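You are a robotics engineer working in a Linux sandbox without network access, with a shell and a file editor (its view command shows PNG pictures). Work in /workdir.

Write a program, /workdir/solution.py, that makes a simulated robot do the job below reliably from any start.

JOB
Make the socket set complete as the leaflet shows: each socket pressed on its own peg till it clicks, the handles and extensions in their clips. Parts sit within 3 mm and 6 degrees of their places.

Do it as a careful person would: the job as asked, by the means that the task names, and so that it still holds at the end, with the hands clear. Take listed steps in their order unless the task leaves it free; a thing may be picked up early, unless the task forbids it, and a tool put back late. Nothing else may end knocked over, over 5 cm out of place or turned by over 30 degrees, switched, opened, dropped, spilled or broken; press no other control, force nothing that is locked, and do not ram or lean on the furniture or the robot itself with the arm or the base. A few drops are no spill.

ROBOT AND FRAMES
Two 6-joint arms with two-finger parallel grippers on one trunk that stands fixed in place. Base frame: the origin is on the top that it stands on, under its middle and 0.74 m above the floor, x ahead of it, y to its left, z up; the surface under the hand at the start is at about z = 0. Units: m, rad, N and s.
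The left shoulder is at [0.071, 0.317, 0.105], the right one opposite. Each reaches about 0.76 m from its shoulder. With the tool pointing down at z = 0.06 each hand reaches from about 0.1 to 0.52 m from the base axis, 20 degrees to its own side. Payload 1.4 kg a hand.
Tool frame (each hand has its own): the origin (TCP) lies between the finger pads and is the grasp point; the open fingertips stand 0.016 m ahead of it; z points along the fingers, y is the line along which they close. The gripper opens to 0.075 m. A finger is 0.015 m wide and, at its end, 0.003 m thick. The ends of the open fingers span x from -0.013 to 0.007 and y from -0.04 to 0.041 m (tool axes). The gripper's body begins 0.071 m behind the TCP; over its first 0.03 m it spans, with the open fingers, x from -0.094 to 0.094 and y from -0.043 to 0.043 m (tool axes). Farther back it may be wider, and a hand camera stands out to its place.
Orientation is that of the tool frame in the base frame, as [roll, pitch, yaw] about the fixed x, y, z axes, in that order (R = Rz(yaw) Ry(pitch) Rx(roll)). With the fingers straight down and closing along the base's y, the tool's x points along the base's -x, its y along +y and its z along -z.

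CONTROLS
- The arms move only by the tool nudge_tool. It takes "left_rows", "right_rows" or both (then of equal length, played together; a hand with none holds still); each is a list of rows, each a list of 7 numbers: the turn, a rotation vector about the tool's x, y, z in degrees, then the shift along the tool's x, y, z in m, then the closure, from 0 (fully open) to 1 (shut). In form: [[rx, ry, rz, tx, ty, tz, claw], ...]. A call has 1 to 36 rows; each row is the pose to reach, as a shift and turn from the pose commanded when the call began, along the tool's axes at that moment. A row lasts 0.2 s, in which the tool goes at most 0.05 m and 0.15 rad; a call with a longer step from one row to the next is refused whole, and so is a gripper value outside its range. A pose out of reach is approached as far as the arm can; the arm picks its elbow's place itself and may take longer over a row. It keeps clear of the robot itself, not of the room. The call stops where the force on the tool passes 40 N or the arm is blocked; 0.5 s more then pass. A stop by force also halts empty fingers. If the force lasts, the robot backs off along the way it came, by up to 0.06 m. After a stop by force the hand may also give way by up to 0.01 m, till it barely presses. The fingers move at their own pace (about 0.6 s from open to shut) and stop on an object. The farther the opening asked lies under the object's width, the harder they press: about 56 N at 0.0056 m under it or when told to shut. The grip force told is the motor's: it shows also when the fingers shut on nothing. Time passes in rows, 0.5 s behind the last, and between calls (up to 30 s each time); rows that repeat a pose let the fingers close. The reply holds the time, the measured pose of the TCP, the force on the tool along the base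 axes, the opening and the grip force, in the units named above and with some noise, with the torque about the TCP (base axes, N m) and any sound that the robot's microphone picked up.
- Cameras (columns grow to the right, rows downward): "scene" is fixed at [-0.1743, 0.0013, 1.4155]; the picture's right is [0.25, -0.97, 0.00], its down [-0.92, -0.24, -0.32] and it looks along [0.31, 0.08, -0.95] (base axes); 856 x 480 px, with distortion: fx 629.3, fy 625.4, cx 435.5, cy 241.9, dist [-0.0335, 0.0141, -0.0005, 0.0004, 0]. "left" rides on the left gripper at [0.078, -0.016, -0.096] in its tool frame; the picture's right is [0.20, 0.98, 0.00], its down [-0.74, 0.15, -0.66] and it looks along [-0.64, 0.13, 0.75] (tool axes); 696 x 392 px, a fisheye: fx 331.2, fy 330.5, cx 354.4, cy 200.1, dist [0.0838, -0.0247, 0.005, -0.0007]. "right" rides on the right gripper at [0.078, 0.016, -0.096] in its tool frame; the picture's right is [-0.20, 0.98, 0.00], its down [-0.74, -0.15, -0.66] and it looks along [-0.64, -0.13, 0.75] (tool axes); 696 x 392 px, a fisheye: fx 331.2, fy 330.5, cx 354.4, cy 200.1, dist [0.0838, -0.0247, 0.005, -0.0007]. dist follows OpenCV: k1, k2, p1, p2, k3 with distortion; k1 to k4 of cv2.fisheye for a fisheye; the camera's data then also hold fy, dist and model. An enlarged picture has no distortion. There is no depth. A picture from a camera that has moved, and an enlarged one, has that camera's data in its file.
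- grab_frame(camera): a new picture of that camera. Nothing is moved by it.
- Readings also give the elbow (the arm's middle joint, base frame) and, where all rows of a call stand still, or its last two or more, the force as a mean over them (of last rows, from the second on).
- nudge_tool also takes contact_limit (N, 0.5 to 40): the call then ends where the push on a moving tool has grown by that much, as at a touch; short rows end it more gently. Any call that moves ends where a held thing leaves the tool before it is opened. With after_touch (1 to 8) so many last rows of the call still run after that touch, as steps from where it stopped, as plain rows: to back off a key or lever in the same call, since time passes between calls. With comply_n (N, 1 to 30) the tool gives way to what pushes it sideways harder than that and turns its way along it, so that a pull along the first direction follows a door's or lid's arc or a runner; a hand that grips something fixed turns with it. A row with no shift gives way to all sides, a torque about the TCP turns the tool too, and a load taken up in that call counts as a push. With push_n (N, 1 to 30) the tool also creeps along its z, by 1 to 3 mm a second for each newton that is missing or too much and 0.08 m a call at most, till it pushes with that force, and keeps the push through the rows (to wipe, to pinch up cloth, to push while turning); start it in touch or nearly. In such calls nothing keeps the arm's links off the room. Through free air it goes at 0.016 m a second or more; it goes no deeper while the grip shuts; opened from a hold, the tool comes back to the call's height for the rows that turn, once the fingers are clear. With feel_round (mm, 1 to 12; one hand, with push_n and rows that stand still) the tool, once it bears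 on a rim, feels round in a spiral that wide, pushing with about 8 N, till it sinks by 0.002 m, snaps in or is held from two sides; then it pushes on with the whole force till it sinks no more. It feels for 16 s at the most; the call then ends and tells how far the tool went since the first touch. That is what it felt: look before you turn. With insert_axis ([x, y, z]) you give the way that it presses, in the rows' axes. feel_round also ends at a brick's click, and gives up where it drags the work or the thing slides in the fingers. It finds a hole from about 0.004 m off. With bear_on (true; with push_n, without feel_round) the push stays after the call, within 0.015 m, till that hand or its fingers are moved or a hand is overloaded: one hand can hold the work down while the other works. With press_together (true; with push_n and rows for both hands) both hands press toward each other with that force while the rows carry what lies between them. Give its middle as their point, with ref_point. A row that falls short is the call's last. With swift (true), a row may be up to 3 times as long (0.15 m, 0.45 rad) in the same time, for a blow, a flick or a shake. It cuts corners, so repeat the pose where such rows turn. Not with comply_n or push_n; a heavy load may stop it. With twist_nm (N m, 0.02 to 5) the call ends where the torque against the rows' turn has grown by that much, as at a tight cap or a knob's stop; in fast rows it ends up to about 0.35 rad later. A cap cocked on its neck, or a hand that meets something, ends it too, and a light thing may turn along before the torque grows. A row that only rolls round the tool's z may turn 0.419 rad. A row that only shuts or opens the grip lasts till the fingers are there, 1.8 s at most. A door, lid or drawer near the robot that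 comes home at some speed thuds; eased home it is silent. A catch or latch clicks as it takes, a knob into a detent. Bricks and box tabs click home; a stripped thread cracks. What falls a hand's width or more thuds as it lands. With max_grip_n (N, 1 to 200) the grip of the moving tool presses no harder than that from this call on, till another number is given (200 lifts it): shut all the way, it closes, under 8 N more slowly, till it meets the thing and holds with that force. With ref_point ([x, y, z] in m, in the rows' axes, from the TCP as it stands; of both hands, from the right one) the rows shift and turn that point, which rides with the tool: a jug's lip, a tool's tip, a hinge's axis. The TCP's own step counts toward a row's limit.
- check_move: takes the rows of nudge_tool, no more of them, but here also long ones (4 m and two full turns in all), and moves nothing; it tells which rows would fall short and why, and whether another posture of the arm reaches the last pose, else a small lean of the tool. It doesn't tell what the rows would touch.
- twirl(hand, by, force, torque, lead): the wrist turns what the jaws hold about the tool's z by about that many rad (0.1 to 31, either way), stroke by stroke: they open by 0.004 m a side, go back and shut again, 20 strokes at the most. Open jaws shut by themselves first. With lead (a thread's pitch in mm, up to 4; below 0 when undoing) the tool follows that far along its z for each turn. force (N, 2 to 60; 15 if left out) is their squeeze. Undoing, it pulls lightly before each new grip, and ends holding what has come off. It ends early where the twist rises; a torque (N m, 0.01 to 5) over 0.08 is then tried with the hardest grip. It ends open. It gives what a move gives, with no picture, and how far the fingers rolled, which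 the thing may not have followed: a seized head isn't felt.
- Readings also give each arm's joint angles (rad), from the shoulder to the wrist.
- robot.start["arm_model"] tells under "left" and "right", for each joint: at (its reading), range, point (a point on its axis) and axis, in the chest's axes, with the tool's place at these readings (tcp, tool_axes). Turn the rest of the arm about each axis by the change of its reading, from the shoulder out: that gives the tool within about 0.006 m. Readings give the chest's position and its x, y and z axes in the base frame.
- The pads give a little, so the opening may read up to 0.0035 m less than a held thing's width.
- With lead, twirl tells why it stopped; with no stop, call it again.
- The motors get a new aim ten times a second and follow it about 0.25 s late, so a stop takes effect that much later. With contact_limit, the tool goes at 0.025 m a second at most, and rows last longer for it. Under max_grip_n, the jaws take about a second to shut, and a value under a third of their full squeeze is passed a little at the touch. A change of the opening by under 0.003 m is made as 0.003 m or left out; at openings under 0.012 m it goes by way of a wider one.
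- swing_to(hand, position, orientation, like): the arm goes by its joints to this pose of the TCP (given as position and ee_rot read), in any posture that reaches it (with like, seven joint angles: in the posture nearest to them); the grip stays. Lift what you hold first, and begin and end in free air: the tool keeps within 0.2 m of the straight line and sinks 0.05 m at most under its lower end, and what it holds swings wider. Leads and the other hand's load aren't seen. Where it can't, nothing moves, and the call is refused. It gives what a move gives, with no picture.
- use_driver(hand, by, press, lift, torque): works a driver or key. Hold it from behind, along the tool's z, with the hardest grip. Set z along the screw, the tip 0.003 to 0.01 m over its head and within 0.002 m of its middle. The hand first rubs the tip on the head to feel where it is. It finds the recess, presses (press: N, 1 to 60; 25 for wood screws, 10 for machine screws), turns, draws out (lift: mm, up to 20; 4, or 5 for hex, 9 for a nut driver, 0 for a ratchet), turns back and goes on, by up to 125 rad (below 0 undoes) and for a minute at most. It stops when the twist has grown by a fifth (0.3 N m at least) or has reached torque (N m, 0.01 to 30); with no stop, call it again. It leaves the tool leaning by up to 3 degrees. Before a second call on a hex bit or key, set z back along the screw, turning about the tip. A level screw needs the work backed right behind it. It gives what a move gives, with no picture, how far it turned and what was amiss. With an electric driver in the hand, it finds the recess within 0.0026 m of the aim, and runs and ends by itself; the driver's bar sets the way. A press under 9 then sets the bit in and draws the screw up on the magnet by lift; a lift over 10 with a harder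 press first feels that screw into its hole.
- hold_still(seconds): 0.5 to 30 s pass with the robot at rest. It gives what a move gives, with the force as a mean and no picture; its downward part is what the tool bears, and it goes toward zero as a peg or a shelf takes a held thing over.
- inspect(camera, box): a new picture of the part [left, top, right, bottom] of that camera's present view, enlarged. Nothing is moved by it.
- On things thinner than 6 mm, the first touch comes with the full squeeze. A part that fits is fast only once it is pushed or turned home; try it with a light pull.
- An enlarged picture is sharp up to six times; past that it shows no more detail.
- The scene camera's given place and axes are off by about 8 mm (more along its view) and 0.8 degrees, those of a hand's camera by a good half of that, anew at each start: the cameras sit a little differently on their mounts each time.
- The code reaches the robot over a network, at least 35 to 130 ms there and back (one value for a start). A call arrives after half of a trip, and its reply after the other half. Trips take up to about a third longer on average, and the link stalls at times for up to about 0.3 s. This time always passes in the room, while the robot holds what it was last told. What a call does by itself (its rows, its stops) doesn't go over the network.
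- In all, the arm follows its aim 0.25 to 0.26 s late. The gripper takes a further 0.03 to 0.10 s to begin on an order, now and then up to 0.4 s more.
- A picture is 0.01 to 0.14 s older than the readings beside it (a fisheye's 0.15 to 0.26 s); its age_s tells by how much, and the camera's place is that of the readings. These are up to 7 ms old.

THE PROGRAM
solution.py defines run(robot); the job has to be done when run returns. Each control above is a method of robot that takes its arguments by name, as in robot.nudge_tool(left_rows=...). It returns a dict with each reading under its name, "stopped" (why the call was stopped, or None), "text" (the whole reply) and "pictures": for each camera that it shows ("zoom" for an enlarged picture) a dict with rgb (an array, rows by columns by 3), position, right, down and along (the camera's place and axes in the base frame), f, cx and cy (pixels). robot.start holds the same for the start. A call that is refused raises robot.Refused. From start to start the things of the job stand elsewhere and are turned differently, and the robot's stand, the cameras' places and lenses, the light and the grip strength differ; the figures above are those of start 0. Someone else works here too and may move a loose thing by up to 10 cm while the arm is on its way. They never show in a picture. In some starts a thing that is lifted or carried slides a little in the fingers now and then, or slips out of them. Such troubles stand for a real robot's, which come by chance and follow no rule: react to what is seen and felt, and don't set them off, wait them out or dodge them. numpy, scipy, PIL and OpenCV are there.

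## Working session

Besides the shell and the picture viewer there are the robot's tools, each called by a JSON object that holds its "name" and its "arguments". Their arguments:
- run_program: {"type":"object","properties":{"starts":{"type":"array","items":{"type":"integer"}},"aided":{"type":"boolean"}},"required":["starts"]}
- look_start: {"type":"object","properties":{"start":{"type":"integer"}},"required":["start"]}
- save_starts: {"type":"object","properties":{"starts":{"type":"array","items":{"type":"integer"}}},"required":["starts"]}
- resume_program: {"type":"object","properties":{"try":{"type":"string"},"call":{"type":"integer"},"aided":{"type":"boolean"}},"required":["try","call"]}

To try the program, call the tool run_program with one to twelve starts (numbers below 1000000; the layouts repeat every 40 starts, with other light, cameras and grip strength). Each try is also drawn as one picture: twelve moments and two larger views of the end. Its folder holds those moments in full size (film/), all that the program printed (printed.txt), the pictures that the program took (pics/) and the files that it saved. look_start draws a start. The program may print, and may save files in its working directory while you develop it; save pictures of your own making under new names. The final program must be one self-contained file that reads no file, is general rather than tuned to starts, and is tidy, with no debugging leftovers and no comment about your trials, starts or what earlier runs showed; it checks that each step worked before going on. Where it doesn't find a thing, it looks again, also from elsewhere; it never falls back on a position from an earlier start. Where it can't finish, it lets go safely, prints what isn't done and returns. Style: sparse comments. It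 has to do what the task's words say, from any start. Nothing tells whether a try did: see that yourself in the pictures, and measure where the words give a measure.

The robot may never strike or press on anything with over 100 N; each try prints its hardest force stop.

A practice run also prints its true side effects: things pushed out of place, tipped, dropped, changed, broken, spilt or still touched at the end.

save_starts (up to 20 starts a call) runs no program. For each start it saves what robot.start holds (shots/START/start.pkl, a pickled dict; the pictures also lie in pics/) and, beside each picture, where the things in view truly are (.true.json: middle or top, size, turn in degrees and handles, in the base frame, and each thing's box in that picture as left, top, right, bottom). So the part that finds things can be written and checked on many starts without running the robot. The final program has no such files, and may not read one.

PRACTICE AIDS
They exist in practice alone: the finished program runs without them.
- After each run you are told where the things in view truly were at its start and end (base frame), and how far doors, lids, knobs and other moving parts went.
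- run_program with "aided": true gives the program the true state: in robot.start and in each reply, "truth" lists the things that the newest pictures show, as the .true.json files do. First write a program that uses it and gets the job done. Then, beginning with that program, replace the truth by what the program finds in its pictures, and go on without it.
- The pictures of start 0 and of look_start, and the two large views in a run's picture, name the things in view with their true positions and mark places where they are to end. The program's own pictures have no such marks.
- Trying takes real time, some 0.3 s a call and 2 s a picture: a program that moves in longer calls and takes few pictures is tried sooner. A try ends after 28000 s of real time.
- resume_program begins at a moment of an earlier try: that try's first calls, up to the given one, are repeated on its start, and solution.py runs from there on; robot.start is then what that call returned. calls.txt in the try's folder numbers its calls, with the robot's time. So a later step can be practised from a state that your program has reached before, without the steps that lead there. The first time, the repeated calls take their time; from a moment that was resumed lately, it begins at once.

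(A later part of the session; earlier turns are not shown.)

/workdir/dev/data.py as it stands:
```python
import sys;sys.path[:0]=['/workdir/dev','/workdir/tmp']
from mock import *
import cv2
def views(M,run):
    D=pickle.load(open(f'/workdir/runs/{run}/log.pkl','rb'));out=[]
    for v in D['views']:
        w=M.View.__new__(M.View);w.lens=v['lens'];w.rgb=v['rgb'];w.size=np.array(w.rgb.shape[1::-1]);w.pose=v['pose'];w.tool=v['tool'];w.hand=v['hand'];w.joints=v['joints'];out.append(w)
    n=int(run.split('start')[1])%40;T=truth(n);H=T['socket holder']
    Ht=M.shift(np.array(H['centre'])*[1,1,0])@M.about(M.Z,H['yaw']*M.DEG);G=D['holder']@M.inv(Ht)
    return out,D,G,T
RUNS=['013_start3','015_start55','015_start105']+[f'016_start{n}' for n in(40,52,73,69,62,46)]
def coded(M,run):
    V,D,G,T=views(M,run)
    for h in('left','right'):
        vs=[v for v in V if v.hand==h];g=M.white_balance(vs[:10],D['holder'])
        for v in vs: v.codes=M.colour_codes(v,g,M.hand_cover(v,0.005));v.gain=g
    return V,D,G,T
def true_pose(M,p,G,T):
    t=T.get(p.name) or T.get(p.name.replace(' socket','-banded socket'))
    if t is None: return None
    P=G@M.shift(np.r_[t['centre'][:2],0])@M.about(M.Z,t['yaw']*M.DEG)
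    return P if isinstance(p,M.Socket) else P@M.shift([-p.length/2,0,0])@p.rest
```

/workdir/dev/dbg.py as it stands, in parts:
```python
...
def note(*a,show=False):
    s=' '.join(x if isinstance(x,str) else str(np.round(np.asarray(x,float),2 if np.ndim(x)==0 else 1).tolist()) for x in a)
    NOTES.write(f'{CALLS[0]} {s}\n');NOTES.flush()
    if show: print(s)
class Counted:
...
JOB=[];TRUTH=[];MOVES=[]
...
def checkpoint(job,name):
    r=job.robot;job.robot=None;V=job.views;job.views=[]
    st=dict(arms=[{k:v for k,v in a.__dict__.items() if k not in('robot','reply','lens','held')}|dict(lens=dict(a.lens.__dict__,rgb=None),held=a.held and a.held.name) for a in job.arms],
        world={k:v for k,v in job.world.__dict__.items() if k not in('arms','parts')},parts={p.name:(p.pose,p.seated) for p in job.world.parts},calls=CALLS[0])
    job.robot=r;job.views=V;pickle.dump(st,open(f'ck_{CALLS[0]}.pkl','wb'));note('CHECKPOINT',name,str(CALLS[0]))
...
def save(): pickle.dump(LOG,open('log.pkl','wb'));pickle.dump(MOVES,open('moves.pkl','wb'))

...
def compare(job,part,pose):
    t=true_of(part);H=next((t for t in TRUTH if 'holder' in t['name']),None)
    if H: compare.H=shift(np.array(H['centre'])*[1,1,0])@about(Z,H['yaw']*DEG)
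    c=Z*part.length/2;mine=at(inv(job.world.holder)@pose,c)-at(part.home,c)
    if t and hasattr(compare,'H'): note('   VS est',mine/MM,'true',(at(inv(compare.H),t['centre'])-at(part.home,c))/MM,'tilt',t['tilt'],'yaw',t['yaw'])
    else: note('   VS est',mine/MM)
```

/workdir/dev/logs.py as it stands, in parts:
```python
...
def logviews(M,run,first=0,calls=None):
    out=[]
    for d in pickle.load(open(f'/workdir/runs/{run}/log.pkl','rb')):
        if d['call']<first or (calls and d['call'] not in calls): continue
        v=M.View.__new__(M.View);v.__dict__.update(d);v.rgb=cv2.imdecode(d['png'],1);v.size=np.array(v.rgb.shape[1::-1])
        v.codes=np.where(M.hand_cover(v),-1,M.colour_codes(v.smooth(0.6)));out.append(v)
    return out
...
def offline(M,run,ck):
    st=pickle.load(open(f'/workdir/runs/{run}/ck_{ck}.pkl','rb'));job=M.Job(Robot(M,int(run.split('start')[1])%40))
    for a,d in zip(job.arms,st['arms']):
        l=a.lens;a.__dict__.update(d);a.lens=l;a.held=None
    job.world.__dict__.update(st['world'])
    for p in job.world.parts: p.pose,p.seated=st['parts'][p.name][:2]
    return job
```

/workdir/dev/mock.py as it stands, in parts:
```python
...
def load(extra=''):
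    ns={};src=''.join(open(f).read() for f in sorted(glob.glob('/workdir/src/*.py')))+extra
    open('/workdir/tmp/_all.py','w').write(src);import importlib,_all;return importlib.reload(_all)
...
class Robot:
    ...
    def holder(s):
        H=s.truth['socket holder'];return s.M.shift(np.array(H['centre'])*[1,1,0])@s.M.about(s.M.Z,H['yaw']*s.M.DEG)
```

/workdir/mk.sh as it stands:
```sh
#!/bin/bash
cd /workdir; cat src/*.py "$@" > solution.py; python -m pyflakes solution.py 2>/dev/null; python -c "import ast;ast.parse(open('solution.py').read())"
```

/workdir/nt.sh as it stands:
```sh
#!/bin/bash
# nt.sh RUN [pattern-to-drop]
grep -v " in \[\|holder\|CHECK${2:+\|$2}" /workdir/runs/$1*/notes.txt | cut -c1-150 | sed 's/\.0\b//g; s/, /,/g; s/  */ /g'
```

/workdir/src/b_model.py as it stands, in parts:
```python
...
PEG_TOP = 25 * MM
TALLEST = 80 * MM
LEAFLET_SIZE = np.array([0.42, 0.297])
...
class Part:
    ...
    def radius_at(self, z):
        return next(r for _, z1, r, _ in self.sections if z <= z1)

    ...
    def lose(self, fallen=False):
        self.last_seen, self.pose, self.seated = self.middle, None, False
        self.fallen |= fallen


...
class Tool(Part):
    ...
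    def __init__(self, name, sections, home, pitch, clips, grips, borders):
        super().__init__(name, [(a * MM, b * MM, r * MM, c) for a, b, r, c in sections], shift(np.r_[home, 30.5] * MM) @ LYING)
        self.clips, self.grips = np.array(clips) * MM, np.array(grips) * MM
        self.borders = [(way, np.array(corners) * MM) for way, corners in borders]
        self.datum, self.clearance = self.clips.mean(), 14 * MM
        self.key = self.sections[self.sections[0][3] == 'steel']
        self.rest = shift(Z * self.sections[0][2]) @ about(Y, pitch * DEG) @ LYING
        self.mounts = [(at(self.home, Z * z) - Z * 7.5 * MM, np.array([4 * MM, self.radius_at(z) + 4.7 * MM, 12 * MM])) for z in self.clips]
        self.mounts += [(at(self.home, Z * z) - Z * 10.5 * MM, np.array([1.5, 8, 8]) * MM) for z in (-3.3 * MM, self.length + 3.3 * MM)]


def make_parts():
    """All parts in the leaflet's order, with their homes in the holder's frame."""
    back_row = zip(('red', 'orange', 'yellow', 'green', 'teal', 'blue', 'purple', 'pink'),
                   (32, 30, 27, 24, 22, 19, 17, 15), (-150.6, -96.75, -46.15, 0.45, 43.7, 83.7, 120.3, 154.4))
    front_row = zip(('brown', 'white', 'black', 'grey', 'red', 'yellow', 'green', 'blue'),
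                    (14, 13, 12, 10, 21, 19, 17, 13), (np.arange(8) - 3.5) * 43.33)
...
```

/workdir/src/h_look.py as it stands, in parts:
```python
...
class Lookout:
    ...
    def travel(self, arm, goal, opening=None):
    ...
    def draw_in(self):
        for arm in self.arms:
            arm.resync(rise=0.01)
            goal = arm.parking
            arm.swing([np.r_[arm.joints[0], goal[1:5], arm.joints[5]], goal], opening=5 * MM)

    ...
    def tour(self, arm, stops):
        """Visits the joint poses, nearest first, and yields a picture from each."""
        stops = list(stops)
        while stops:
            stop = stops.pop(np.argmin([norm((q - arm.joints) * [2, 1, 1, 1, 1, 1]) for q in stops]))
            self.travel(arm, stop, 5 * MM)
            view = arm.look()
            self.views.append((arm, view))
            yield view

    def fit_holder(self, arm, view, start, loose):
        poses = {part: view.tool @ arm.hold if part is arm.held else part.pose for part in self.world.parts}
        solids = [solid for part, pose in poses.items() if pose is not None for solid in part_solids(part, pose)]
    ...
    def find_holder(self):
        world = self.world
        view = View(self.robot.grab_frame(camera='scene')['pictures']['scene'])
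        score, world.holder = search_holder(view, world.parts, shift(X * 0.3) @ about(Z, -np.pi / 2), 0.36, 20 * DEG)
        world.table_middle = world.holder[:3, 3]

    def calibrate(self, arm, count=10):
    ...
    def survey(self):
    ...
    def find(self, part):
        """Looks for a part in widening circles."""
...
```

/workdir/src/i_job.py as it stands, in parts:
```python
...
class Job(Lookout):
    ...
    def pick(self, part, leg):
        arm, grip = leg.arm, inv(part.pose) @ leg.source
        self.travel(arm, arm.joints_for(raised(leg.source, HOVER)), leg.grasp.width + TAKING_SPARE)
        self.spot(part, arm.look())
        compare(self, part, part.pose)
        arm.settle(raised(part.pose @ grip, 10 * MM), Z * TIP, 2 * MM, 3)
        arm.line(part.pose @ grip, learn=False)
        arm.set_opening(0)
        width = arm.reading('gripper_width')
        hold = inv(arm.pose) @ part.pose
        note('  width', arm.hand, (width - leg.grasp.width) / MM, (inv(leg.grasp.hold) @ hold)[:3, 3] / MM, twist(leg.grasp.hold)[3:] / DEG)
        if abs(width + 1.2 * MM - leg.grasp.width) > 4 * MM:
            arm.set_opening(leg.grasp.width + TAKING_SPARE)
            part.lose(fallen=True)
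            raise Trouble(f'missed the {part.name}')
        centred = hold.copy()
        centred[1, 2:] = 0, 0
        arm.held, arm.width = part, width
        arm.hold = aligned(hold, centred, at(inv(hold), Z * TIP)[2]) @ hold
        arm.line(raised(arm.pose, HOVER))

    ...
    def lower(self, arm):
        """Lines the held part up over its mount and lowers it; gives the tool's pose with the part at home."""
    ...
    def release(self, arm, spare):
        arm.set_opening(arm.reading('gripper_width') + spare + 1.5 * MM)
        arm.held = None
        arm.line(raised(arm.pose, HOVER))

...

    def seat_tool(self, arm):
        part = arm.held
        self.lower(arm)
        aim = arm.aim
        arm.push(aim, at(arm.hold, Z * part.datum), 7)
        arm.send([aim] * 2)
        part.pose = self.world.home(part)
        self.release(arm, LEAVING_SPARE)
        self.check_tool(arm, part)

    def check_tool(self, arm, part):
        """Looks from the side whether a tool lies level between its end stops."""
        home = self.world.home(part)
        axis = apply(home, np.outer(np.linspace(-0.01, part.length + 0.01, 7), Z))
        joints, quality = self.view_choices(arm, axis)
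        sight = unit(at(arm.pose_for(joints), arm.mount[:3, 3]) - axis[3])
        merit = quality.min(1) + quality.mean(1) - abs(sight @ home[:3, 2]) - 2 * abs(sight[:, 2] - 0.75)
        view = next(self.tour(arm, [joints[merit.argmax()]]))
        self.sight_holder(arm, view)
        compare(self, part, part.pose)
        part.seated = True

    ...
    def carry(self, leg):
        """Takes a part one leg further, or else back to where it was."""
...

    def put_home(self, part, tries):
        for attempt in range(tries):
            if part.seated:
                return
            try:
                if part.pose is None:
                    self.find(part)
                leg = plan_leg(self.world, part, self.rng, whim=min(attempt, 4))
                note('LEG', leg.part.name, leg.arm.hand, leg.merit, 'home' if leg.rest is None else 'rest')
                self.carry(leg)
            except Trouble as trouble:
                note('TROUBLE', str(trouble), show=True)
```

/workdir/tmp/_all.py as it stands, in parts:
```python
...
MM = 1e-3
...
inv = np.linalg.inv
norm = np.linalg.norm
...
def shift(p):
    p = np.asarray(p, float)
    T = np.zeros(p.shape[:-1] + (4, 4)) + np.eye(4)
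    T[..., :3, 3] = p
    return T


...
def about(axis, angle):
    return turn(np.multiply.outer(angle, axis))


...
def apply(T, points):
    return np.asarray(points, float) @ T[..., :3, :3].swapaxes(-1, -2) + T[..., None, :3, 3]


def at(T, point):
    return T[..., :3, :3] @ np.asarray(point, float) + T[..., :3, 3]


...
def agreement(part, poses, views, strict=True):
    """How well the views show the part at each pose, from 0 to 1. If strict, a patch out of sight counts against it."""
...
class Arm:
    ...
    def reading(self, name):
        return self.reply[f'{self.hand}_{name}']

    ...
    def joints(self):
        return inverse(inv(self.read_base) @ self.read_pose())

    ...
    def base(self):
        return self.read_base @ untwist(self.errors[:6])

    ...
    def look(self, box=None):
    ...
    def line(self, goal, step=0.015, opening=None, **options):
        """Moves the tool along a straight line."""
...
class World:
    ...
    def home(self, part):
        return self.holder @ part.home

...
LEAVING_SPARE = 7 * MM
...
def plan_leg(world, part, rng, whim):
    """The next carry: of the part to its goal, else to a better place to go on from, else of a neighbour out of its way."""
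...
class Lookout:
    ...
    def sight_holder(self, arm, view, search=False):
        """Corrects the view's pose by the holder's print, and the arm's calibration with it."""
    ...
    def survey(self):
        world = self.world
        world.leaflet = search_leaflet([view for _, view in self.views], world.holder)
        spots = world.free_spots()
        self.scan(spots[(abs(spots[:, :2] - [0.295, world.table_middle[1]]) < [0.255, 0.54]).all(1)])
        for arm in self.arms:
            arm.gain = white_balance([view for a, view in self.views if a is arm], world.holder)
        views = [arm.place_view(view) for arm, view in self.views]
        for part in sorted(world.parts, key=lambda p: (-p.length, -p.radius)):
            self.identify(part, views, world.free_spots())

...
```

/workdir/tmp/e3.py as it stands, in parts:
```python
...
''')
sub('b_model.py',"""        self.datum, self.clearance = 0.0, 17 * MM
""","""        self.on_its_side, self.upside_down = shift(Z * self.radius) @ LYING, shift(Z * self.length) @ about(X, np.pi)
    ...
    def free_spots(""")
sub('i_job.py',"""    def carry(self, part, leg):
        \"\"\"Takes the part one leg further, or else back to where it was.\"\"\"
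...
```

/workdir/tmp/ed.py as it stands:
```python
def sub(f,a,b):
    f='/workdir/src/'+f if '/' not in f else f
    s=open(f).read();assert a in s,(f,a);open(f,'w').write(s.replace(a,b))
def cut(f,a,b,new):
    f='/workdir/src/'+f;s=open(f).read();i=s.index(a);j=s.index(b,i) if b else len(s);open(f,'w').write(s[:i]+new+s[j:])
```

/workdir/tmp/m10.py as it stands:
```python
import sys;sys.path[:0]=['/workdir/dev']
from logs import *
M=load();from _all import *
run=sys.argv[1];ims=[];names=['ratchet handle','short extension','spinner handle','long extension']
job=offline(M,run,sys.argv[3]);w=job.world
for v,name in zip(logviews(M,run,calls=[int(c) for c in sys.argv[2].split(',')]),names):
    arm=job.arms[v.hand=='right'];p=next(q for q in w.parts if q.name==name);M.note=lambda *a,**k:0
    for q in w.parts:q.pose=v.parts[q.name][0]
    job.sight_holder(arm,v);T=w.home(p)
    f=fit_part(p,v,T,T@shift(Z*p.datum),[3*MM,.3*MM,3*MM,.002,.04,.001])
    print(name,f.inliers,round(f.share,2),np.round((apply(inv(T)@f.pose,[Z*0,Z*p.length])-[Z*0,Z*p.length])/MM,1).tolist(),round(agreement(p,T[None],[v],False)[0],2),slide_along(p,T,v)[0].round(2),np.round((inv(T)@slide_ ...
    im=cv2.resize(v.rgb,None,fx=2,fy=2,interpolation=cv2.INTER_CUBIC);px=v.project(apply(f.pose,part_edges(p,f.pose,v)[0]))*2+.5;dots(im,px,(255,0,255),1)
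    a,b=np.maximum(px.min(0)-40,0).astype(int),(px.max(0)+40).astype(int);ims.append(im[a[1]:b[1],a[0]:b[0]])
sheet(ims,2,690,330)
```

```bash
cd /workdir && python tmp/m10.py 034_start73 558,607,658,728 728
```

```text
ratchet handle 66 0.24 [[3.7, -0.0, -0.1], [0.8, -0.0, -0.2]] 0.04 0.51 -7.5
short extension 39 0.35 [[2.4, -0.0, -0.5], [5.0, -0.1, -0.5]] 0.09 0.61 6.5
spinner handle 153 0.75 [[11.4, -0.1, -5.1], [-2.4, -0.0, -5.7]] 0.24 0.7 -6.0
long extension 135 0.73 [[-1.9, 0.0, -1.1], [2.7, -0.0, -1.2]] 0.24 0.4 -6.8
```

View /workdir/tmp/a.png

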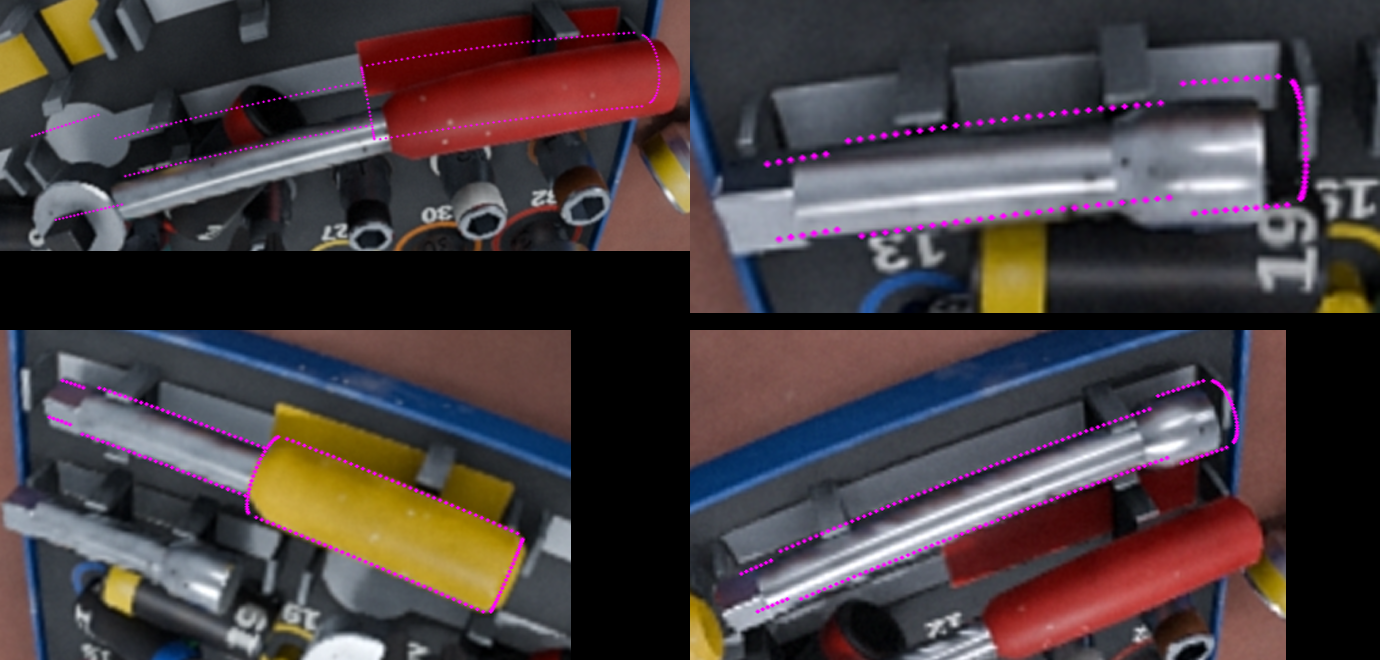

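```bash
cd /workdir && cat > tmp/e4.py <<'EOF'
import sys;sys.path[:0]=['/workdir/tmp']
from ed import *
sub('b_model.py',"""for z in (-3.3 * MM, self.length + 3.3 * MM)]
""","""for z in (-3.3 * MM, self.length + 3.3 * MM)]

    def lodged(self, slide):
        \"\"\"Its pose in the holder's frame when slid so far from home, riding up on an end stop if that is too far.\"\"\"
        end, clip = (self.length, self.clips[0]) if slide > 0 else (0, self.clips[1])
        lift = (self.radius_at(end) - 2.5 * MM) * (abs(slide) > END_PLAY) * (self.radius_at(end) < 0.015 or 0.4)
        return self.home @ shift(Z * clip) @ about(Y, lift / (end - clip)) @ shift(Z * (slide - clip))
""")
sub('b_model.py',"TALLEST =","END_PLAY = 2.5 * MM\nTALLEST =")
cut('i_job.py',"    def seat_tool(","    def check_tool",'''    def seat_tool(self, arm):
        """Lays the tool in its clips and rubs it to and fro, so that it drops between the end stops."""
        part = arm.held
        goal = self.lower(arm)
        axis, point = self.world.home(part)[:3, 2], at(arm.hold, Z * part.datum)
        for slide in (5 * MM, -5 * MM, 0):
            height = (at(arm.pose, point) - at(goal, point))[2]
            arm.line(shift(axis * slide + Z * (height - 3 * MM * bool(slide))) @ goal, step=0.002, learn=False)
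            note('  rub', (at(arm.pose, point) - at(goal, point)) / MM, arm.reading('ft_force'))
        part.pose = self.world.home(part)
        self.release(arm, LEAVING_SPARE)
        self.check_tool(arm, part)

''')
sub('i_job.py',"""        compare(self, part, part.pose)
        part.seated = True
""","""        slides = np.arange(-14, 15) * MM
        poses = self.world.holder @ [part.lodged(slide) for slide in slides]
        scores = agreement(part, poses, [view], strict=False)
        best = scores.argmax()
        part.pose, part.seated = poses[best], abs(slides[best]) < END_PLAY
        note('  check', scores[best], slides[best] / MM)
        compare(self, part, part.pose)
        if scores[best] < 0.3:
            part.lose(fallen=True)
""")
EOF
python tmp/e4.py; cat > tmp/t_chk.py <<'EOF'
import sys;sys.path[:0]=['/workdir/dev']
from logs import *
M=load();from _all import *
M.note=lambda *a,**k:0
names=['ratchet handle','short extension','spinner handle','long extension']
for run,calls,ck in(('031_start73',[513,533,556,589],589),('034_start73',[558,607,658,728],728)):
  job=offline(M,run,ck);w=job.world
  for v,name in zip(logviews(M,run,calls=calls),names):
    arm=job.arms[v.hand=='right'];p=next(q for q in w.parts if q.name==name)
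    for q in w.parts:q.pose=v.parts[q.name][0]
    job.sight_holder(arm,v);sl=np.arange(-14,15)*MM
    s=agreement(p,w.holder@[p.lodged(x) for x in sl],[v],False);print(name,s.argmax()-14,(s[4:25]*100).astype(int))
job=offline(M,'031_start73',589);w=job.world;V=logviews(M,'031_start73',first=590)
for v in V: job.sight_holder(job.arms[v.hand=='right'],v)
print(len(V))
for p in w.parts: print(p.name,agreement(p,w.home(p)[None],V,False)[0].round(2),[int(100*agreement(p,w.home(p)[None],[v])[0]) for v in V])
print(np.round((apply(inv(w.parts[17].home)@w.parts[17].lodged(.005),[Z*0,Z*.09]))/MM,1))
EOF
python tmp/t_chk.py
```

```text
ratchet handle 1 [40 39 37 37 38 45 48 48 65 65 66 67 65 58 52 45 41 43 38 39 40]
short extension -2 [43 42 40 37 38 37 23 17 65 63 63 55 44 51 28 36 45 44 43 30 31]
spinner handle 2 [28 20 26 25 27 28 24 17 59 65 66 69 69 54 58 46 46 41 45 41 39]
long extension 0 [38 36 31 25 38 42 44 38 55 62 63 63 59 48 22 21 19 31 39 33 33]
ratchet handle -6 [7 8 8 8 9 8 8 8 5 4 4 4 3 4 4 3 3 3 4 4 4]
short extension 9 [26 18 15 11 10 26 16 12  5  7  8  8  5 18 27 34 38 40 38 40 33]
spinner handle -10 [45 43 40 34 29 18 17 16 26 24 24 27 28  9  8 15 13 19 21 16 11]
long extension 4 [ 9 16 13 18 13 17  8  9 16 27 23 28 25 52 52 49 49 51 52 46 32]
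6
red socket 0.78 [2, 66, 65, 66, 68, 2]
orange socket 0.76 [5, 63, 62, 63, 62, 9]
yellow socket 0.02 [2, 2, 5, 2, 2, 3]
green socket 0.68 [55, 2, 47, 61, 70, 33]
teal socket 0.59 [19, 11, 56, 54, 58, 40]
blue socket 0.64 [23, 55, 55, 49, 55, 58]
purple socket 0.54 [16, 45, 42, 47, 40, 53]
pink socket 0.6 [7, 36, 56, 51, 37, 52]
brown socket 0.46 [27, 48, 64, 17, 7, 2]
white socket 0.16 [2, 20, 10, 3, 10, 3]
black socket 0.22 [51, 10, 8, 6, 8, 7]
grey socket 0.15 [22, 2, 2, 8, 35, 2]
deep red socket 0.33 [41, 27, 20, 12, 39, 16]
deep yellow socket 0.33 [20, 37, 11, 25, 32, 31]
deep green socket 0.35 [25, 38, 13, 22, 27, 33]
deep blue socket 0.48 [21, 43, 16, 28, 32, 45]
ratchet handle 0.8 [72, 67, 76, 2, 27, 5]
short extension 0.8 [59, 68, 2, 77, 64, 62]
spinner handle 0.61 [20, 62, 2, 2, 55, 39]
long extension 0.73 [74, 59, 15, 2, 2, 2]
[[-1.4  0.   5. ]
 [ 4.2 -0.  94.9]]
```

```bash
cd /workdir && cat > tmp/e5.py <<'EOF'
import sys;sys.path[:0]=['/workdir/tmp']
from ed import *
sub('h_look.py',"""            self.travel(arm, stop, 5 * MM)
            view = arm.look()
""","""            try:
                self.travel(arm, stop, 5 * MM)
            except Trouble as trouble:
                note('TOUR', str(trouble), show=True)
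                continue
            view = arm.look()
""")
cut('i_job.py',"    def put_home(",None,'''    def put_home(self, part, tries=10):
        setbacks = 0
        for _ in range(tries):
            if part.seated:
                break
            try:
                if part.pose is None:
                    self.find(part)
                leg = plan_leg(self.world, part, self.rng, whim=min(setbacks, 4))
                note('LEG', leg.part.name, leg.arm.hand, leg.merit, 'home' if leg.rest is None else 'rest')
                self.carry(leg)
            except Trouble as trouble:
                setbacks += 1
                note('TROUBLE', str(trouble), show=True)
        checkpoint(self, part.name)

    def complete(self):
        self.draw_in()
        self.find_holder()
        for arm in self.arms:
            self.calibrate(arm)
        self.survey()
        checkpoint(self, 'survey')
        for _ in range(2):
            for part in self.world.parts:
                self.put_home(part)
            for part in self.world.parts:
                if isinstance(part, Tool) and part.seated:
                    self.check_tool(min(self.arms, key=lambda arm: norm(arm.base[:3, 3] - part.middle)), part)
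            if all(part.seated for part in self.world.parts):
                break

    def withdraw(self):
        for arm in self.arms:
            self.travel(arm, arm.parking)
''')
sub('i_job.py',"""        view = next(self.tour(arm, [joints[merit.argmax()]]))
        self.sight_holder(arm, view)
""","""        self.travel(arm, joints[merit.argmax()], 5 * MM)
        view = arm.look()
        self.sight_holder(arm, view)
""")
EOF
python tmp/e5.py; cat > dev/x1.py <<'EOF'
def run(robot):
    t=time.time();robot=Counted(robot)
    try:
        job=Job(robot);JOB[:]=[job];w=job.world
        job.complete();job.withdraw()
        print('left:',[p.name for p in w.parts if not p.seated])
    except Exception: print(traceback.format_exc()[-700:])
    save();print('real',round(time.time()-t),'calls',CALLS[0])
EOF
./mk.sh dev/dbg.py dev/x1.py
```

```text
(no output)
```

{"name": "run_program", "arguments": {"starts": [40,46,52,55], "aided": true}}

```text
start 40: the program ran to its end; ended at 3220 s after 1760 calls; force stops 0; side effects: none; picture: runs/035_start40/film.png
truly, at the start (base frame, m): socket holder middle [0.267, 0.187, 0.018], turned -95.0 degrees; ratchet handle middle [0.374, 0.636, 0.017], turned -2.0 degrees; short extension middle [0.468, -0.165, 0.01], turned -117.0 degrees; long extension middle [0.287, -0.26, 0.009], turned 2.0 degrees; spinner handle middle [0.445, 0.507, 0.013], turned -113.0 degrees; red-banded socket middle [0.222, 0.426, 0.021], turned -90.0 degrees; orange-banded socket middle [0.149, -0.202, 0.021], turned 10.0 degrees; yellow-banded socket middle [0.296, 0.497, 0.021], turned 79.0 degrees; green-banded socket middle [0.285, -0.113, 0.021], turned 86.0 degrees; teal-banded socket middle [0.362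, 0.552, 0.019], turned -141.0 degrees; blue-banded socket middle [0.156, -0.041, 0.019], turned -64.0 degrees; purple-banded socket middle [0.128, 0.504, 0.019], turned -39.0 degrees; pink-banded socket middle [0.399, -0.059, 0.019], turned 177.0 degrees; brown-banded socket middle [0.117, 0.454, 0.019], turned -64.0 degrees; white-banded socket middle [0.211, -0.071, 0.019], turned -86.0 degrees; black-banded socket middle [0.186, 0.571, 0.019], turned 136.0 degrees
truly, at the end (base frame, m): socket holder middle [0.267, 0.187, 0.018], turned -95.0 degrees; ratchet handle middle [0.233, 0.247, 0.036], turned -95.0 degrees; short extension middle [0.217, 0.068, 0.031], turned -96.0 degrees; long extension middle [0.192, 0.284, 0.031], turned -95.0 degrees; spinner handle middle [0.175, 0.106, 0.031], turned -94.0 degrees; red-banded socket middle [0.358, 0.33, 0.033], turned -115.0 degrees; orange-banded socket middle [0.353, 0.277, 0.033], turned 116.0 degrees; yellow-banded socket middle [0.349, 0.226, 0.033], turned -52.0 degrees; green-banded socket middle [0.344, 0.18, 0.033], turned 79.0 degrees; teal-banded socket middle [0.34, 0.137, 0.031], turned 112.0 degrees; blue-banded socket middle [0.337, 0.097, 0.031], turned -69.0 degrees; purple-banded socket middle [0.334, 0.06, 0.031], turned 176.0 degrees; pink-banded socket middle [0.331, 0.026, 0.031], turned -158.0 degrees; brown-banded socket middle [0.294, 0.337, 0.031], turned -141.0 degrees; white-banded socket middle [0.29, 0.294, 0.031], turned -21.0 degrees; black-banded socket middle [0.286, 0.251, 0.031], turned 62.0 degrees
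ry the deep blue socket home
TROUBLE no way to carry the deep blue socket home
TROUBLE no way to carry the ratchet handle home
TROUBLE no way to carry the ratchet handle home
TROUBLE no way to carry the ratchet handle home
TROUBLE no way to carry the ratchet handle home
TROUBLE no way to carry the ratchet handle home
TROUBLE no way to carry the ratchet handle home
TROUBLE no way to carry the ratchet handle home
TROUBLE no way to carry the ratchet handle home
TROUBLE no way to carry the ratchet handle home
TROUBLE no way to carry the ratchet handle home
TROUBLE no way to carry the short extension home
TROUBLE no way to carry the short extension home
TROUBLE no way to carry the short extension home
TROUBLE no way to carry the short extension home
TROUBLE no way to carry the short extension home
TROUBLE no way to carry the short extension home
TROUBLE no way to carry the short extension home
TROUBLE no way to carry the short extension home
TROUBLE no way to carry the short extension home
TROUBLE no way to carry the short extension home
TROUBLE no way to carry the spinner handle home
TROUBLE no way to carry the spinner handle home
TROUBLE no way to carry the spinner handle home
TROUBLE no way to carry the spinner handle home
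TROUBLE no way to carry the spinner handle home
TROUBLE no way to carry the spinner handle home
TROUBLE no way to carry the spinner handle home
TROUBLE no way to carry the spinner handle home
TROUBLE no way to carry the spinner handle home
TROUBLE no way to carry the spinner handle home
TROUBLE no way to carry the long extension home
TROUBLE no way to carry the long extension home
TROUBLE no way to carry the long extension home
TROUBLE no way to carry the long extension home
TROUBLE no way to carry the long extension home
TROUBLE no way to carry the long extension home
TROUBLE no way to carry the long extension home
TROUBLE no way to carry the long extension home
TROUBLE no way to carry the long extension home
TROUBLE no way to carry the long extension home
TROUBLE the grey socket is not to be found
TROUBLE no way to carry the grey socket home
TROUBLE no way to carry the grey socket home
TROUBLE no way to carry the grey socket home
TROUBLE no way to carry the grey socket home
TROUBLE no way to carry the grey socket home
TROUBLE no way to carry the grey socket home
TROUBLE no way to carry the grey socket home
TROUBLE no way to carry the grey socket home
TROUBLE no way to carry the grey socket home
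left: ['grey socket']
real 1712 calls 1760

start 46: the program did not end by itself; ended at 2318 s after 1360 calls; force stops 1, the hardest at 40 N; side effects: none; picture: runs/035_start46/film.png
truly, at the start (base frame, m): socket holder middle [0.353, -0.017, 0.018], turned -93.0 degrees; ratchet handle middle [0.414, 0.456, 0.017], turned 12.0 degrees; short extension middle [0.451, -0.349, 0.01], turned -57.0 degrees; long extension middle [0.21, -0.444, 0.009], turned 8.0 degrees; spinner handle middle [0.449, 0.3, 0.013], turned -96.0 degrees; red-banded socket middle [0.193, 0.221, 0.021], turned -60.0 degrees; orange-banded socket middle [0.156, -0.382, 0.021], turned -2.0 degrees; yellow-banded socket middle [0.291, 0.296, 0.021], turned 80.0 degrees; green-banded socket middle [0.291, -0.317, 0.021], turned 68.0 degrees; teal-banded socket middle [0.38, 0.349, 0.019], turned -125.0 degrees; blue-banded socket middle [0.168, -0.15, 0.019], turned -51.0 degrees; purple-banded socket middle [0.214, 0.371, 0.019], turned -35.0 degrees; pink-banded socket middle [0.359, -0.252, 0.019], turned 167.0 degrees; brown-banded socket middle [0.239, 0.303, 0.019], turned -62.0 degrees; white-banded socket middle [0.186, -0.215, 0.019], turned -38.0 degrees; black-banded socket middle [0.36, 0.292, 0.019], turned 93.0 degrees
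truly, at the end (base frame, m): socket holder middle [0.353, -0.017, 0.018], turned -93.0 degrees; ratchet handle middle [0.414, 0.456, 0.017], turned 12.0 degrees; short extension middle [0.451, -0.349, 0.01], turned -57.0 degrees; long extension middle [0.21, -0.444, 0.009], turned 8.0 degrees; spinner handle middle [0.449, 0.3, 0.013], turned -96.0 degrees; red-banded socket middle [0.439, 0.129, 0.033], turned -63.0 degrees; orange-banded socket middle [0.156, -0.382, 0.021], turned -2.0 degrees; yellow-banded socket middle [0.433, 0.025, 0.033], turned 50.0 degrees; green-banded socket middle [0.43, -0.022, 0.033], turned 144.0 degrees; teal-banded socket middle [0.428, -0.065, 0.031], turned 142.0 degrees; blue-banded socket middle [0.426, -0.105, 0.031], turned -13.0 degrees; purple-banded socket middle [0.424, -0.142, 0.032], turned -168.0 degrees; pink-banded socket middle [0.422, -0.176, 0.031], turned -134.0 degrees; brown-banded socket middle [0.375, 0.134, 0.031], turned -93.0 degrees; white-banded socket middle [0.372, 0.09, 0.031], turned 19.0 degrees; black-banded socket middle [0.344, 0.29, 0.011], turned 127.0 degrees
TROUBLE missed the orange socket
TOUR the right arm stopped: short of its aim
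TROUBLE the right arm stopped: short of its aim
TROUBLE missed the orange socket
TOUR the right arm stopped: short of its aim
TROUBLE the right arm stopped: stopped in row 30 (right hand): the arm was blocked (arm near the robot's body); the commanded pose is now the measured one
TROUBLE the right arm stopped: short of its aim
TROUBLE the right arm stopped: short of its aim
TROUBLE the right arm stopped: short of its aim
TROUBLE the right arm stopped: short of its aim
TROUBLE the right arm stopped: short of its aim
TROUBLE the right arm stopped: short of its aim
TROUBLE missed the green socket
TROUBLE the black socket does not click home
TROUBLE the black socket is no longer where it was
TROUBLE the black socket is not to be found
TROUBLE the black socket is not to be found
TROUBLE the black socket is not to be found
TROUBLE the black socket is not to be found
TROUBLE the black socket is not to be found
TROUBLE the black socket is not to be found

start 52: the program ran to its end; ended at 4448 s after 2583 calls; force stops 0; side effects: none; picture: runs/035_start52/film.png
truly, at the start (base frame, m): socket holder middle [0.288, 0.084, 0.018], turned -87.0 degrees; ratchet handle middle [0.264, 0.569, 0.017], turned 1.0 degrees; short extension middle [0.348, -0.236, 0.01], turned -82.0 degrees; long extension middle [0.319, -0.367, 0.009], turned -16.0 degrees; spinner handle middle [0.401, 0.398, 0.013], turned -90.0 degrees; red-banded socket middle [0.153, 0.314, 0.021], turned -91.0 degrees; orange-banded socket middle [0.175, -0.294, 0.021], turned -22.0 degrees; yellow-banded socket middle [0.276, 0.388, 0.021], turned 103.0 degrees; green-banded socket middle [0.287, -0.234, 0.021], turned 74.0 degrees; teal-banded socket middle [0.335, 0.473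, 0.019], turned -135.0 degrees; blue-banded socket middle [0.083, -0.076, 0.019], turned -67.0 degrees; purple-banded socket middle [0.152, 0.418, 0.019], turned 9.0 degrees; pink-banded socket middle [0.39, -0.149, 0.019], turned 156.0 degrees; brown-banded socket middle [0.218, 0.399, 0.019], turned -54.0 degrees; white-banded socket middle [0.133, -0.156, 0.019], turned -71.0 degrees; black-banded socket middle [0.219, 0.472, 0.019], turned 74.0 degrees
truly, at the end (base frame, m): socket holder middle [0.288, 0.084, 0.018], turned -87.0 degrees; ratchet handle middle [0.264, 0.569, 0.017], turned 1.0 degrees; short extension middle [0.348, -0.236, 0.01], turned -82.0 degrees; long extension middle [0.319, -0.367, 0.009], turned -16.0 degrees; spinner handle middle [0.401, 0.398, 0.013], turned -90.0 degrees; red-banded socket middle [0.153, 0.314, 0.021], turned -91.0 degrees; orange-banded socket middle [0.123, -0.011, 0.021], turned 111.0 degrees; yellow-banded socket middle [0.276, 0.388, 0.021], turned 103.0 degrees; green-banded socket middle [0.287, -0.234, 0.021], turned 74.0 degrees; teal-banded socket middle [0.335, 0.473, 0.019], turned -135.0 degrees; blue-banded socket middle [0.083, -0.076, 0.019], turned -67.0 degrees; purple-banded socket middle [0.152, 0.418, 0.019], turned 9.0 degrees; pink-banded socket middle [0.39, -0.149, 0.019], turned 156.0 degrees; brown-banded socket middle [0.218, 0.399, 0.019], turned -54.0 degrees; white-banded socket middle [0.133, -0.156, 0.019], turned -71.0 degrees; black-banded socket middle [0.219, 0.472, 0.019], turned 74.0 degrees
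OUBLE no way to carry the deep blue socket home
TROUBLE no way to carry the deep blue socket home
TROUBLE no way to carry the deep blue socket home
TROUBLE no way to carry the deep blue socket home
TROUBLE no way to carry the ratchet handle home
TROUBLE no way to carry the ratchet handle home
TROUBLE no way to carry the ratchet handle home
TROUBLE no way to carry the ratchet handle home
TROUBLE no way to carry the ratchet handle home
TROUBLE no way to carry the ratchet handle home
TROUBLE no way to carry the ratchet handle home
TROUBLE no way to carry the ratchet handle home
TROUBLE no way to carry the ratchet handle home
TROUBLE no way to carry the ratchet handle home
TROUBLE no way to carry the short extension home
TROUBLE no way to carry the short extension home
TROUBLE no way to carry the short extension home
TROUBLE no way to carry the short extension home
TROUBLE no way to carry the short extension home
TROUBLE no way to carry the short extension home
TROUBLE no way to carry the short extension home
TROUBLE no way to carry the short extension home
TROUBLE no way to carry the short extension home
TROUBLE no way to carry the short extension home
TROUBLE no way to carry the spinner handle home
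TROUBLE no way to carry the spinner handle home
TROUBLE no way to carry the spinner handle home
TROUBLE no way to carry the spinner handle home
TROUBLE no way to carry the spinner handle home
TROUBLE no way to carry the spinner handle home
TROUBLE no way to carry the spinner handle home
TROUBLE no way to carry the spinner handle home
TROUBLE no way to carry the spinner handle home
TROUBLE no way to carry the spinner handle home
TROUBLE no way to carry the long extension home
TROUBLE no way to carry the long extension home
TROUBLE no way to carry the long extension home
TROUBLE no way to carry the long extension home
TROUBLE no way to carry the long extension home
TROUBLE no way to carry the long extension home
TROUBLE no way to carry the long extension home
TROUBLE no way to carry the long extension home
TROUBLE no way to carry the long extension home
TROUBLE no way to carry the long extension home
left: ['red socket', 'orange socket', 'yellow socket', 'green socket', 'teal socket', 'blue socket', 'purple socket', 'pink socket', 'brown socket', 'white socket', 'black socket', 'grey socket', 'deep red socket', 'deep yellow socket', 'deep green socket', 'deep blue socket', 'ratchet handle', 'short extension', 'spinner handle', 'long extension']
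real 2639 calls 2583

start 55: the program ran to its end; ended at 1198 s after 693 calls; force stops 9, the hardest at 46 N; side effects: none; picture: runs/035_start55/film.png
truly, at the start (base frame, m): socket holder middle [0.276, -0.224, 0.018], turned -85.0 degrees; ratchet handle middle [0.245, 0.243, 0.017], turned -13.0 degrees; short extension middle [0.355, -0.583, 0.01], turned -83.0 degrees; long extension middle [0.323, -0.666, 0.009], turned -1.0 degrees; spinner handle middle [0.513, 0.058, 0.013], turned -115.0 degrees; red-banded socket middle [0.152, 0.02, 0.021], turned -71.0 degrees; orange-banded socket middle [0.096, -0.535, 0.021], turned 28.0 degrees; yellow-banded socket middle [0.279, 0.099, 0.021], turned 68.0 degrees; green-banded socket middle [0.3, -0.523, 0.021], turned 75.0 degrees; teal-banded socket middle [0.342, 0.152, 0.019], turned -137.0 degrees; blue-banded socket middle [0.168, -0.483, 0.019], turned -103.0 degrees; purple-banded socket middle [0.156, 0.088, 0.019], turned 19.0 degrees; pink-banded socket middle [0.368, -0.457, 0.019], turned -177.0 degrees; brown-banded socket middle [0.08, -0.038, 0.019], turned -12.0 degrees; white-banded socket middle [0.161, -0.533, 0.019], turned -72.0 degrees; black-banded socket middle [0.281, 0.161, 0.019], turned 118.0 degrees
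truly, at the end (base frame, m): socket holder middle [0.276, -0.224, 0.018], turned -85.0 degrees; ratchet handle middle [0.233, -0.171, 0.036], turned -85.0 degrees; short extension middle [0.25, -0.351, 0.031], turned -85.0 degrees; long extension middle [0.185, -0.144, 0.031], turned -85.0 degrees; spinner handle middle [0.2, -0.318, 0.031], turned -86.0 degrees; red-banded socket middle [0.341, -0.067, 0.033], turned -106.0 degrees; orange-banded socket middle [0.345, -0.121, 0.033], turned 177.0 degrees; yellow-banded socket middle [0.35, -0.171, 0.033], turned 82.0 degrees; green-banded socket middle [0.354, -0.218, 0.033], turned 175.0 degrees; teal-banded socket middle [0.358, -0.261, 0.031], turned -143.0 degrees; blue-banded socket middle [0.361, -0.301, 0.031], turned -101.0 degrees; purple-banded socket middle [0.365, -0.337, 0.031], turned -128.0 degrees; pink-banded socket middle [0.368, -0.371, 0.031], turned 137.0 degrees; brown-banded socket middle [0.277, -0.071, 0.031], turned -48.0 degrees; white-banded socket middle [0.281, -0.115, 0.031], turned 32.0 degrees; black-banded socket middle [0.285, -0.158, 0.031], turned 63.0 degrees
TROUBLE the deep blue socket does not click home
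TROUBLE the deep blue socket does not click home
left: []
real 663 calls 693
```

```bash
cd /workdir; sed -i 's/, show=True//' src/*.py; for s in 40 52; do echo == $s; ./nt.sh 035_start$s 'VS\|down\|push\|snap\|hold\|width\|spot\|rub' | cut -d' ' -f2- | uniq -c | sed 's/^ *//' | awk 'NR<=20{printf "%s; ",$0;next} /LEG.*home/{next} {print}' | sed 's/identify//g; s/socket//g' | head -30; done
```

```text
== 40
1  ratchet handle [7.7,6.3]; 1  spinner handle [7.6,4.9]; 1  long extension [9,6.8]; 1  short extension [8.8,6.3]; 1  deep red  [6.3]; 1  deep yellow  [7.5]; 1  deep green  [6.6]; 1  deep blue  [6.8]; 1  red  [5.5]; 1  orange  [7.8,1.1]; 1  yellow  [7.8]; 1  green  [7.1]; 1  teal  [7.9]; 1  blue  [6.6]; 1  purple  [7.3]; 1  pink  [6.8,2.4]; 1  brown  [7.6,3.3]; 1  white  [7.3,2.4]; 1  black  [7.6,2.1]; 1  grey  [8,2]; 1 TROUBLE the grey  is no longer where it was
1  grey  [8.4,1.7]
1 TEXT nudge_tool stopped in row 5 (left hand): the held thing left the tool; the commanded pose is now the measured one
1 TROUBLE something slipped out of the left hand
1  grey  [2.3,2.3]
1  grey  [2.6,2.3,2.3,1.8,1.8,1.7]
1  grey  [3.2,2.9,2.3,2,2,1.8]
1 TROUBLE the grey  is not to be found
1  grey  [2.3,2.1,1.4]
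1  grey  [3.9,2.9,2.5,2,2,2]
1  grey  [3.9,3.3,2.2,2.2,2.1,1.7]
1 TROUBLE the grey  is not to be found
1  grey  [2.7,2]
1  grey  [2.8,2.1,2.1,2.1,2,1.9]
1  grey  [3.6,2.7,2.6,2.2,2.1,2.1]
1 TROUBLE the grey  is not to be found
1  grey  [3.2,2.8,1]
1  grey  [2.9,2.7,2.2,2.1,1.8,1.7]
1  grey  [3.8,2.7,2.1,2.1,2,1.7]
1 TROUBLE the grey  is not to be found
1  grey  [2.5,2.2,1.1]
1  grey  [3.6,3.1,2.7,2.1,2.1,2]
1  grey  [3.5,3.4,2.3,2.2,2.2,1.9]
1 TROUBLE the grey  is not to be found
1  grey  [2.6,2.4,2.3]
1  grey  [2.1,2,2,1.8,1.7,1.7]
1  grey  [3.9,3.2,2.5,2.3,1.9,1.9]
1 TROUBLE the grey  is not to be found
1  grey  [3.8,2.4]
1  grey  [3.4,3.3,3.3,2.6,1.9,1.8]
== 52
1  ratchet handle [8.3,5.3]; 1  spinner handle [7.8,5.3]; 1  long extension [9.1,6.7]; 1  short extension [7.6,5.9]; 1  deep red  [6.9]; 1  deep yellow  [7.2]; 1  deep green  [6.6]; 1  deep blue  [6.8]; 1  red  [7.9,2.1]; 1  orange  [8.8]; 1  yellow  [7.8]; 1  green  [6.3]; 1  teal  [8.1]; 1  blue  [7.5,1.7]; 1  purple  [8]; 1  pink  [7.4]; 1  brown  [7,3.8]; 1  white  [7.4,2.4]; 1  black  [7.5,1.8]; 1  grey  [6.8,1.8]; 1 TEXT nudge_tool left hand out of reach,approached as far as the arm can: row 1 (row 1: the arm would meet the robot's body; short by 0.015 m 
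1 TEXT nudge_tool left hand out of reach,approached as far as the arm can: row 2 (row 2: the arm would meet the robot's body; short by 0.004 m 
1 TEXT nudge_tool left hand out of reach,approached as far as the arm can: row 3 (row 3: the arm would meet the robot's body; short by 0.006 m 
1 TROUBLE the left arm stopped: short of its aim
1 TEXT nudge_tool left hand out of reach,approached as far as the arm can: row 1 (row 1: the arm would meet the robot's body; short by 0.01 m a
1 TEXT nudge_tool left hand out of reach,approached as far as the arm can: row 1 (row 1: the arm would meet the robot's body; short by 0.011 m 
1 TROUBLE the left arm stopped: short of its aim
1 TEXT nudge_tool left hand out of reach,approached as far as the arm can: row 1 (row 1: the arm would meet the robot's body; short by 0.012 m 
1 TEXT nudge_tool left hand out of reach,approached as far as the arm can: row 1 (row 1: the arm would meet the robot's body; short by 0.011 m 
1 TROUBLE the left arm stopped: short of its aim
1 TEXT nudge_tool left hand out of reach,approached as far as the arm can: row 1 (row 1: the arm would meet the robot's body; short by 0.014 m 
1 TEXT nudge_tool left hand out of reach,approached as far as the arm can: row 1 (row 1: the arm would meet the robot's body; short by 0.012 m 
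1 TROUBLE the left arm stopped: short of its aim
1 TEXT nudge_tool left hand out of reach,approached as far as the arm can: row 1 (row 1: the arm would meet the robot's body; short by 0.015 m 
1 TEXT nudge_tool left hand out of reach,approached as far as the arm can: row 1 (row 1: the arm would meet the robot's body; short by 0.012 m 
1 TROUBLE the left arm stopped: short of its aim
1 LEG red  left 8.91 rest
1 TEXT nudge_tool left hand out of reach,approached as far as the arm can: row 1 (row 1: the arm would meet the robot's body; short by 0.017 m 
1 TEXT nudge_tool left hand out of reach,approached as far as the arm can: row 1 (row 1: the arm would meet the robot's body; short by 0.013 m 
1 TROUBLE the left arm stopped: short of its aim
1 LEG red  left 8.91 rest
1 TEXT nudge_tool left hand out of reach,approached as far as the arm can: row 1 (row 1: the arm would meet the robot's body; short by 0.019 m 
1 TEXT nudge_tool left hand out of reach,approached as far as the arm can: row 1 (row 1: the arm would meet the robot's body; short by 0.013 m 
1 TROUBLE the left arm stopped: short of its aim
1 LEG red  left 9.47 rest
1 TEXT nudge_tool left hand out of reach,approached as far as the arm can: row 1 (row 1: the arm would meet the robot's body; short by 0.021 m 
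1 TEXT nudge_tool left hand out of reach,approached as far as the arm can: row 1 (row 1: the arm would meet the robot's body; short by 0.014 m 
1 TROUBLE the left arm stopped: short of its aim
1 TEXT nudge_tool left hand out of reach,approached as far as the arm can: row 1 (row 1: the arm would meet the robot's body; short by 0.024 m 
1 TEXT nudge_tool left hand out of reach,approached as far as the arm can: row 1 (row 1: the arm would meet the robot's body; short by 0.013 m 
```

```bash
cd /workdir && grep -v " in \[\|holder\|identify" runs/035_start52/notes.txt | head -12 | cut -c1-620; python - <<'EOF'
import pickle,numpy as np
np.set_printoptions(precision=2,suppress=True,linewidth=200)
for m in pickle.load(open('/workdir/runs/035_start52/moves.pkl','rb')):
    if 108<m['call']<128: print(m['call'],m['hand'],m['q0'],m['q'],m['held'])
EOF
```

```text
110 CHECKPOINT survey 110
110 LEG red socket left 11.48 home
112 spot red socket 0.37 0.0 [-2.5, -1.2, 0.0]
112    VS est [-85.2, -201.9, -12.0] true [-86.2, -200.8, -12.0] tilt 0.0 yaw -91.0
113     TEXT nudge_tool left hand out of reach, approached as far as the arm can: row 1 (row 1: the arm would meet the robot's body; short by 0.015 m and 0.017 rad)
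114     TEXT nudge_tool left hand out of reach, approached as far as the arm can: row 2 (row 2: the arm would meet the robot's body; short by 0.004 m and 0.017 rad)
115     TEXT nudge_tool left hand out of reach, approached as far as the arm can: row 3 (row 3: the arm would meet the robot's body; short by 0.006 m and 0.0 rad)
116 TROUBLE the left arm stopped: short of its aim
116 LEG red socket left 8.72 home
117     TEXT nudge_tool left hand out of reach, approached as far as the arm can: row 1 (row 1: the arm would meet the robot's body; short by 0.01 m and 0.052 rad)
118 spot red socket 0.42 0.0 [1.2, -1.8, 0.0]
118    VS est [-83.4, -200.8, -12.0] true [-86.2, -200.8, -12.0] tilt 0.0 yaw -91.0
109 left [ 1.14 -0.12  1.9   1.03  0.   -0.32] [ 0.59 -0.37  2.06  1.43  0.13  1.44] None
111 left [ 0.59 -0.37  2.06  1.43  0.13  1.44] [ 0.56 -0.38  2.36  1.35  0.1  -0.52] None
113 left [ 0.56 -0.38  2.36  1.35  0.1  -0.52] [ 0.56 -0.38  2.37  1.34  0.1  -0.53] None
114 left [ 0.56 -0.38  2.37  1.34  0.1  -0.53] [ 0.56 -0.38  2.37  1.34  0.1  -0.53] None
115 left [ 0.56 -0.38  2.37  1.34  0.1  -0.53] [ 0.56 -0.38  2.35  1.36  0.1  -0.52] None
117 left [ 0.56 -0.38  2.35  1.36  0.1  -0.52] [ 0.56 -0.38  2.35  1.36  0.1  -0.52] None
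119 left [ 0.56 -0.38  2.35  1.36  0.1  -0.52] [ 0.56 -0.38  2.35  1.36  0.1  -0.52] None
121 left [ 0.56 -0.38  2.35  1.36  0.1  -0.52] [ 0.56 -0.38  2.35  1.36  0.1  -0.52] None
123 left [ 0.56 -0.38  2.35  1.36  0.1  -0.52] [ 0.56 -0.38  2.35  1.36  0.1  -0.52] None
125 left [ 0.56 -0.38  2.35  1.36  0.1  -0.52] [ 0.56 -0.38  2.35  1.36  0.1  -0.52] None
127 left [ 0.56 -0.38  2.35  1.36  0.1  -0.52] [ 0.56 -0.38  2.35  1.36  0.1  -0.52] None
```

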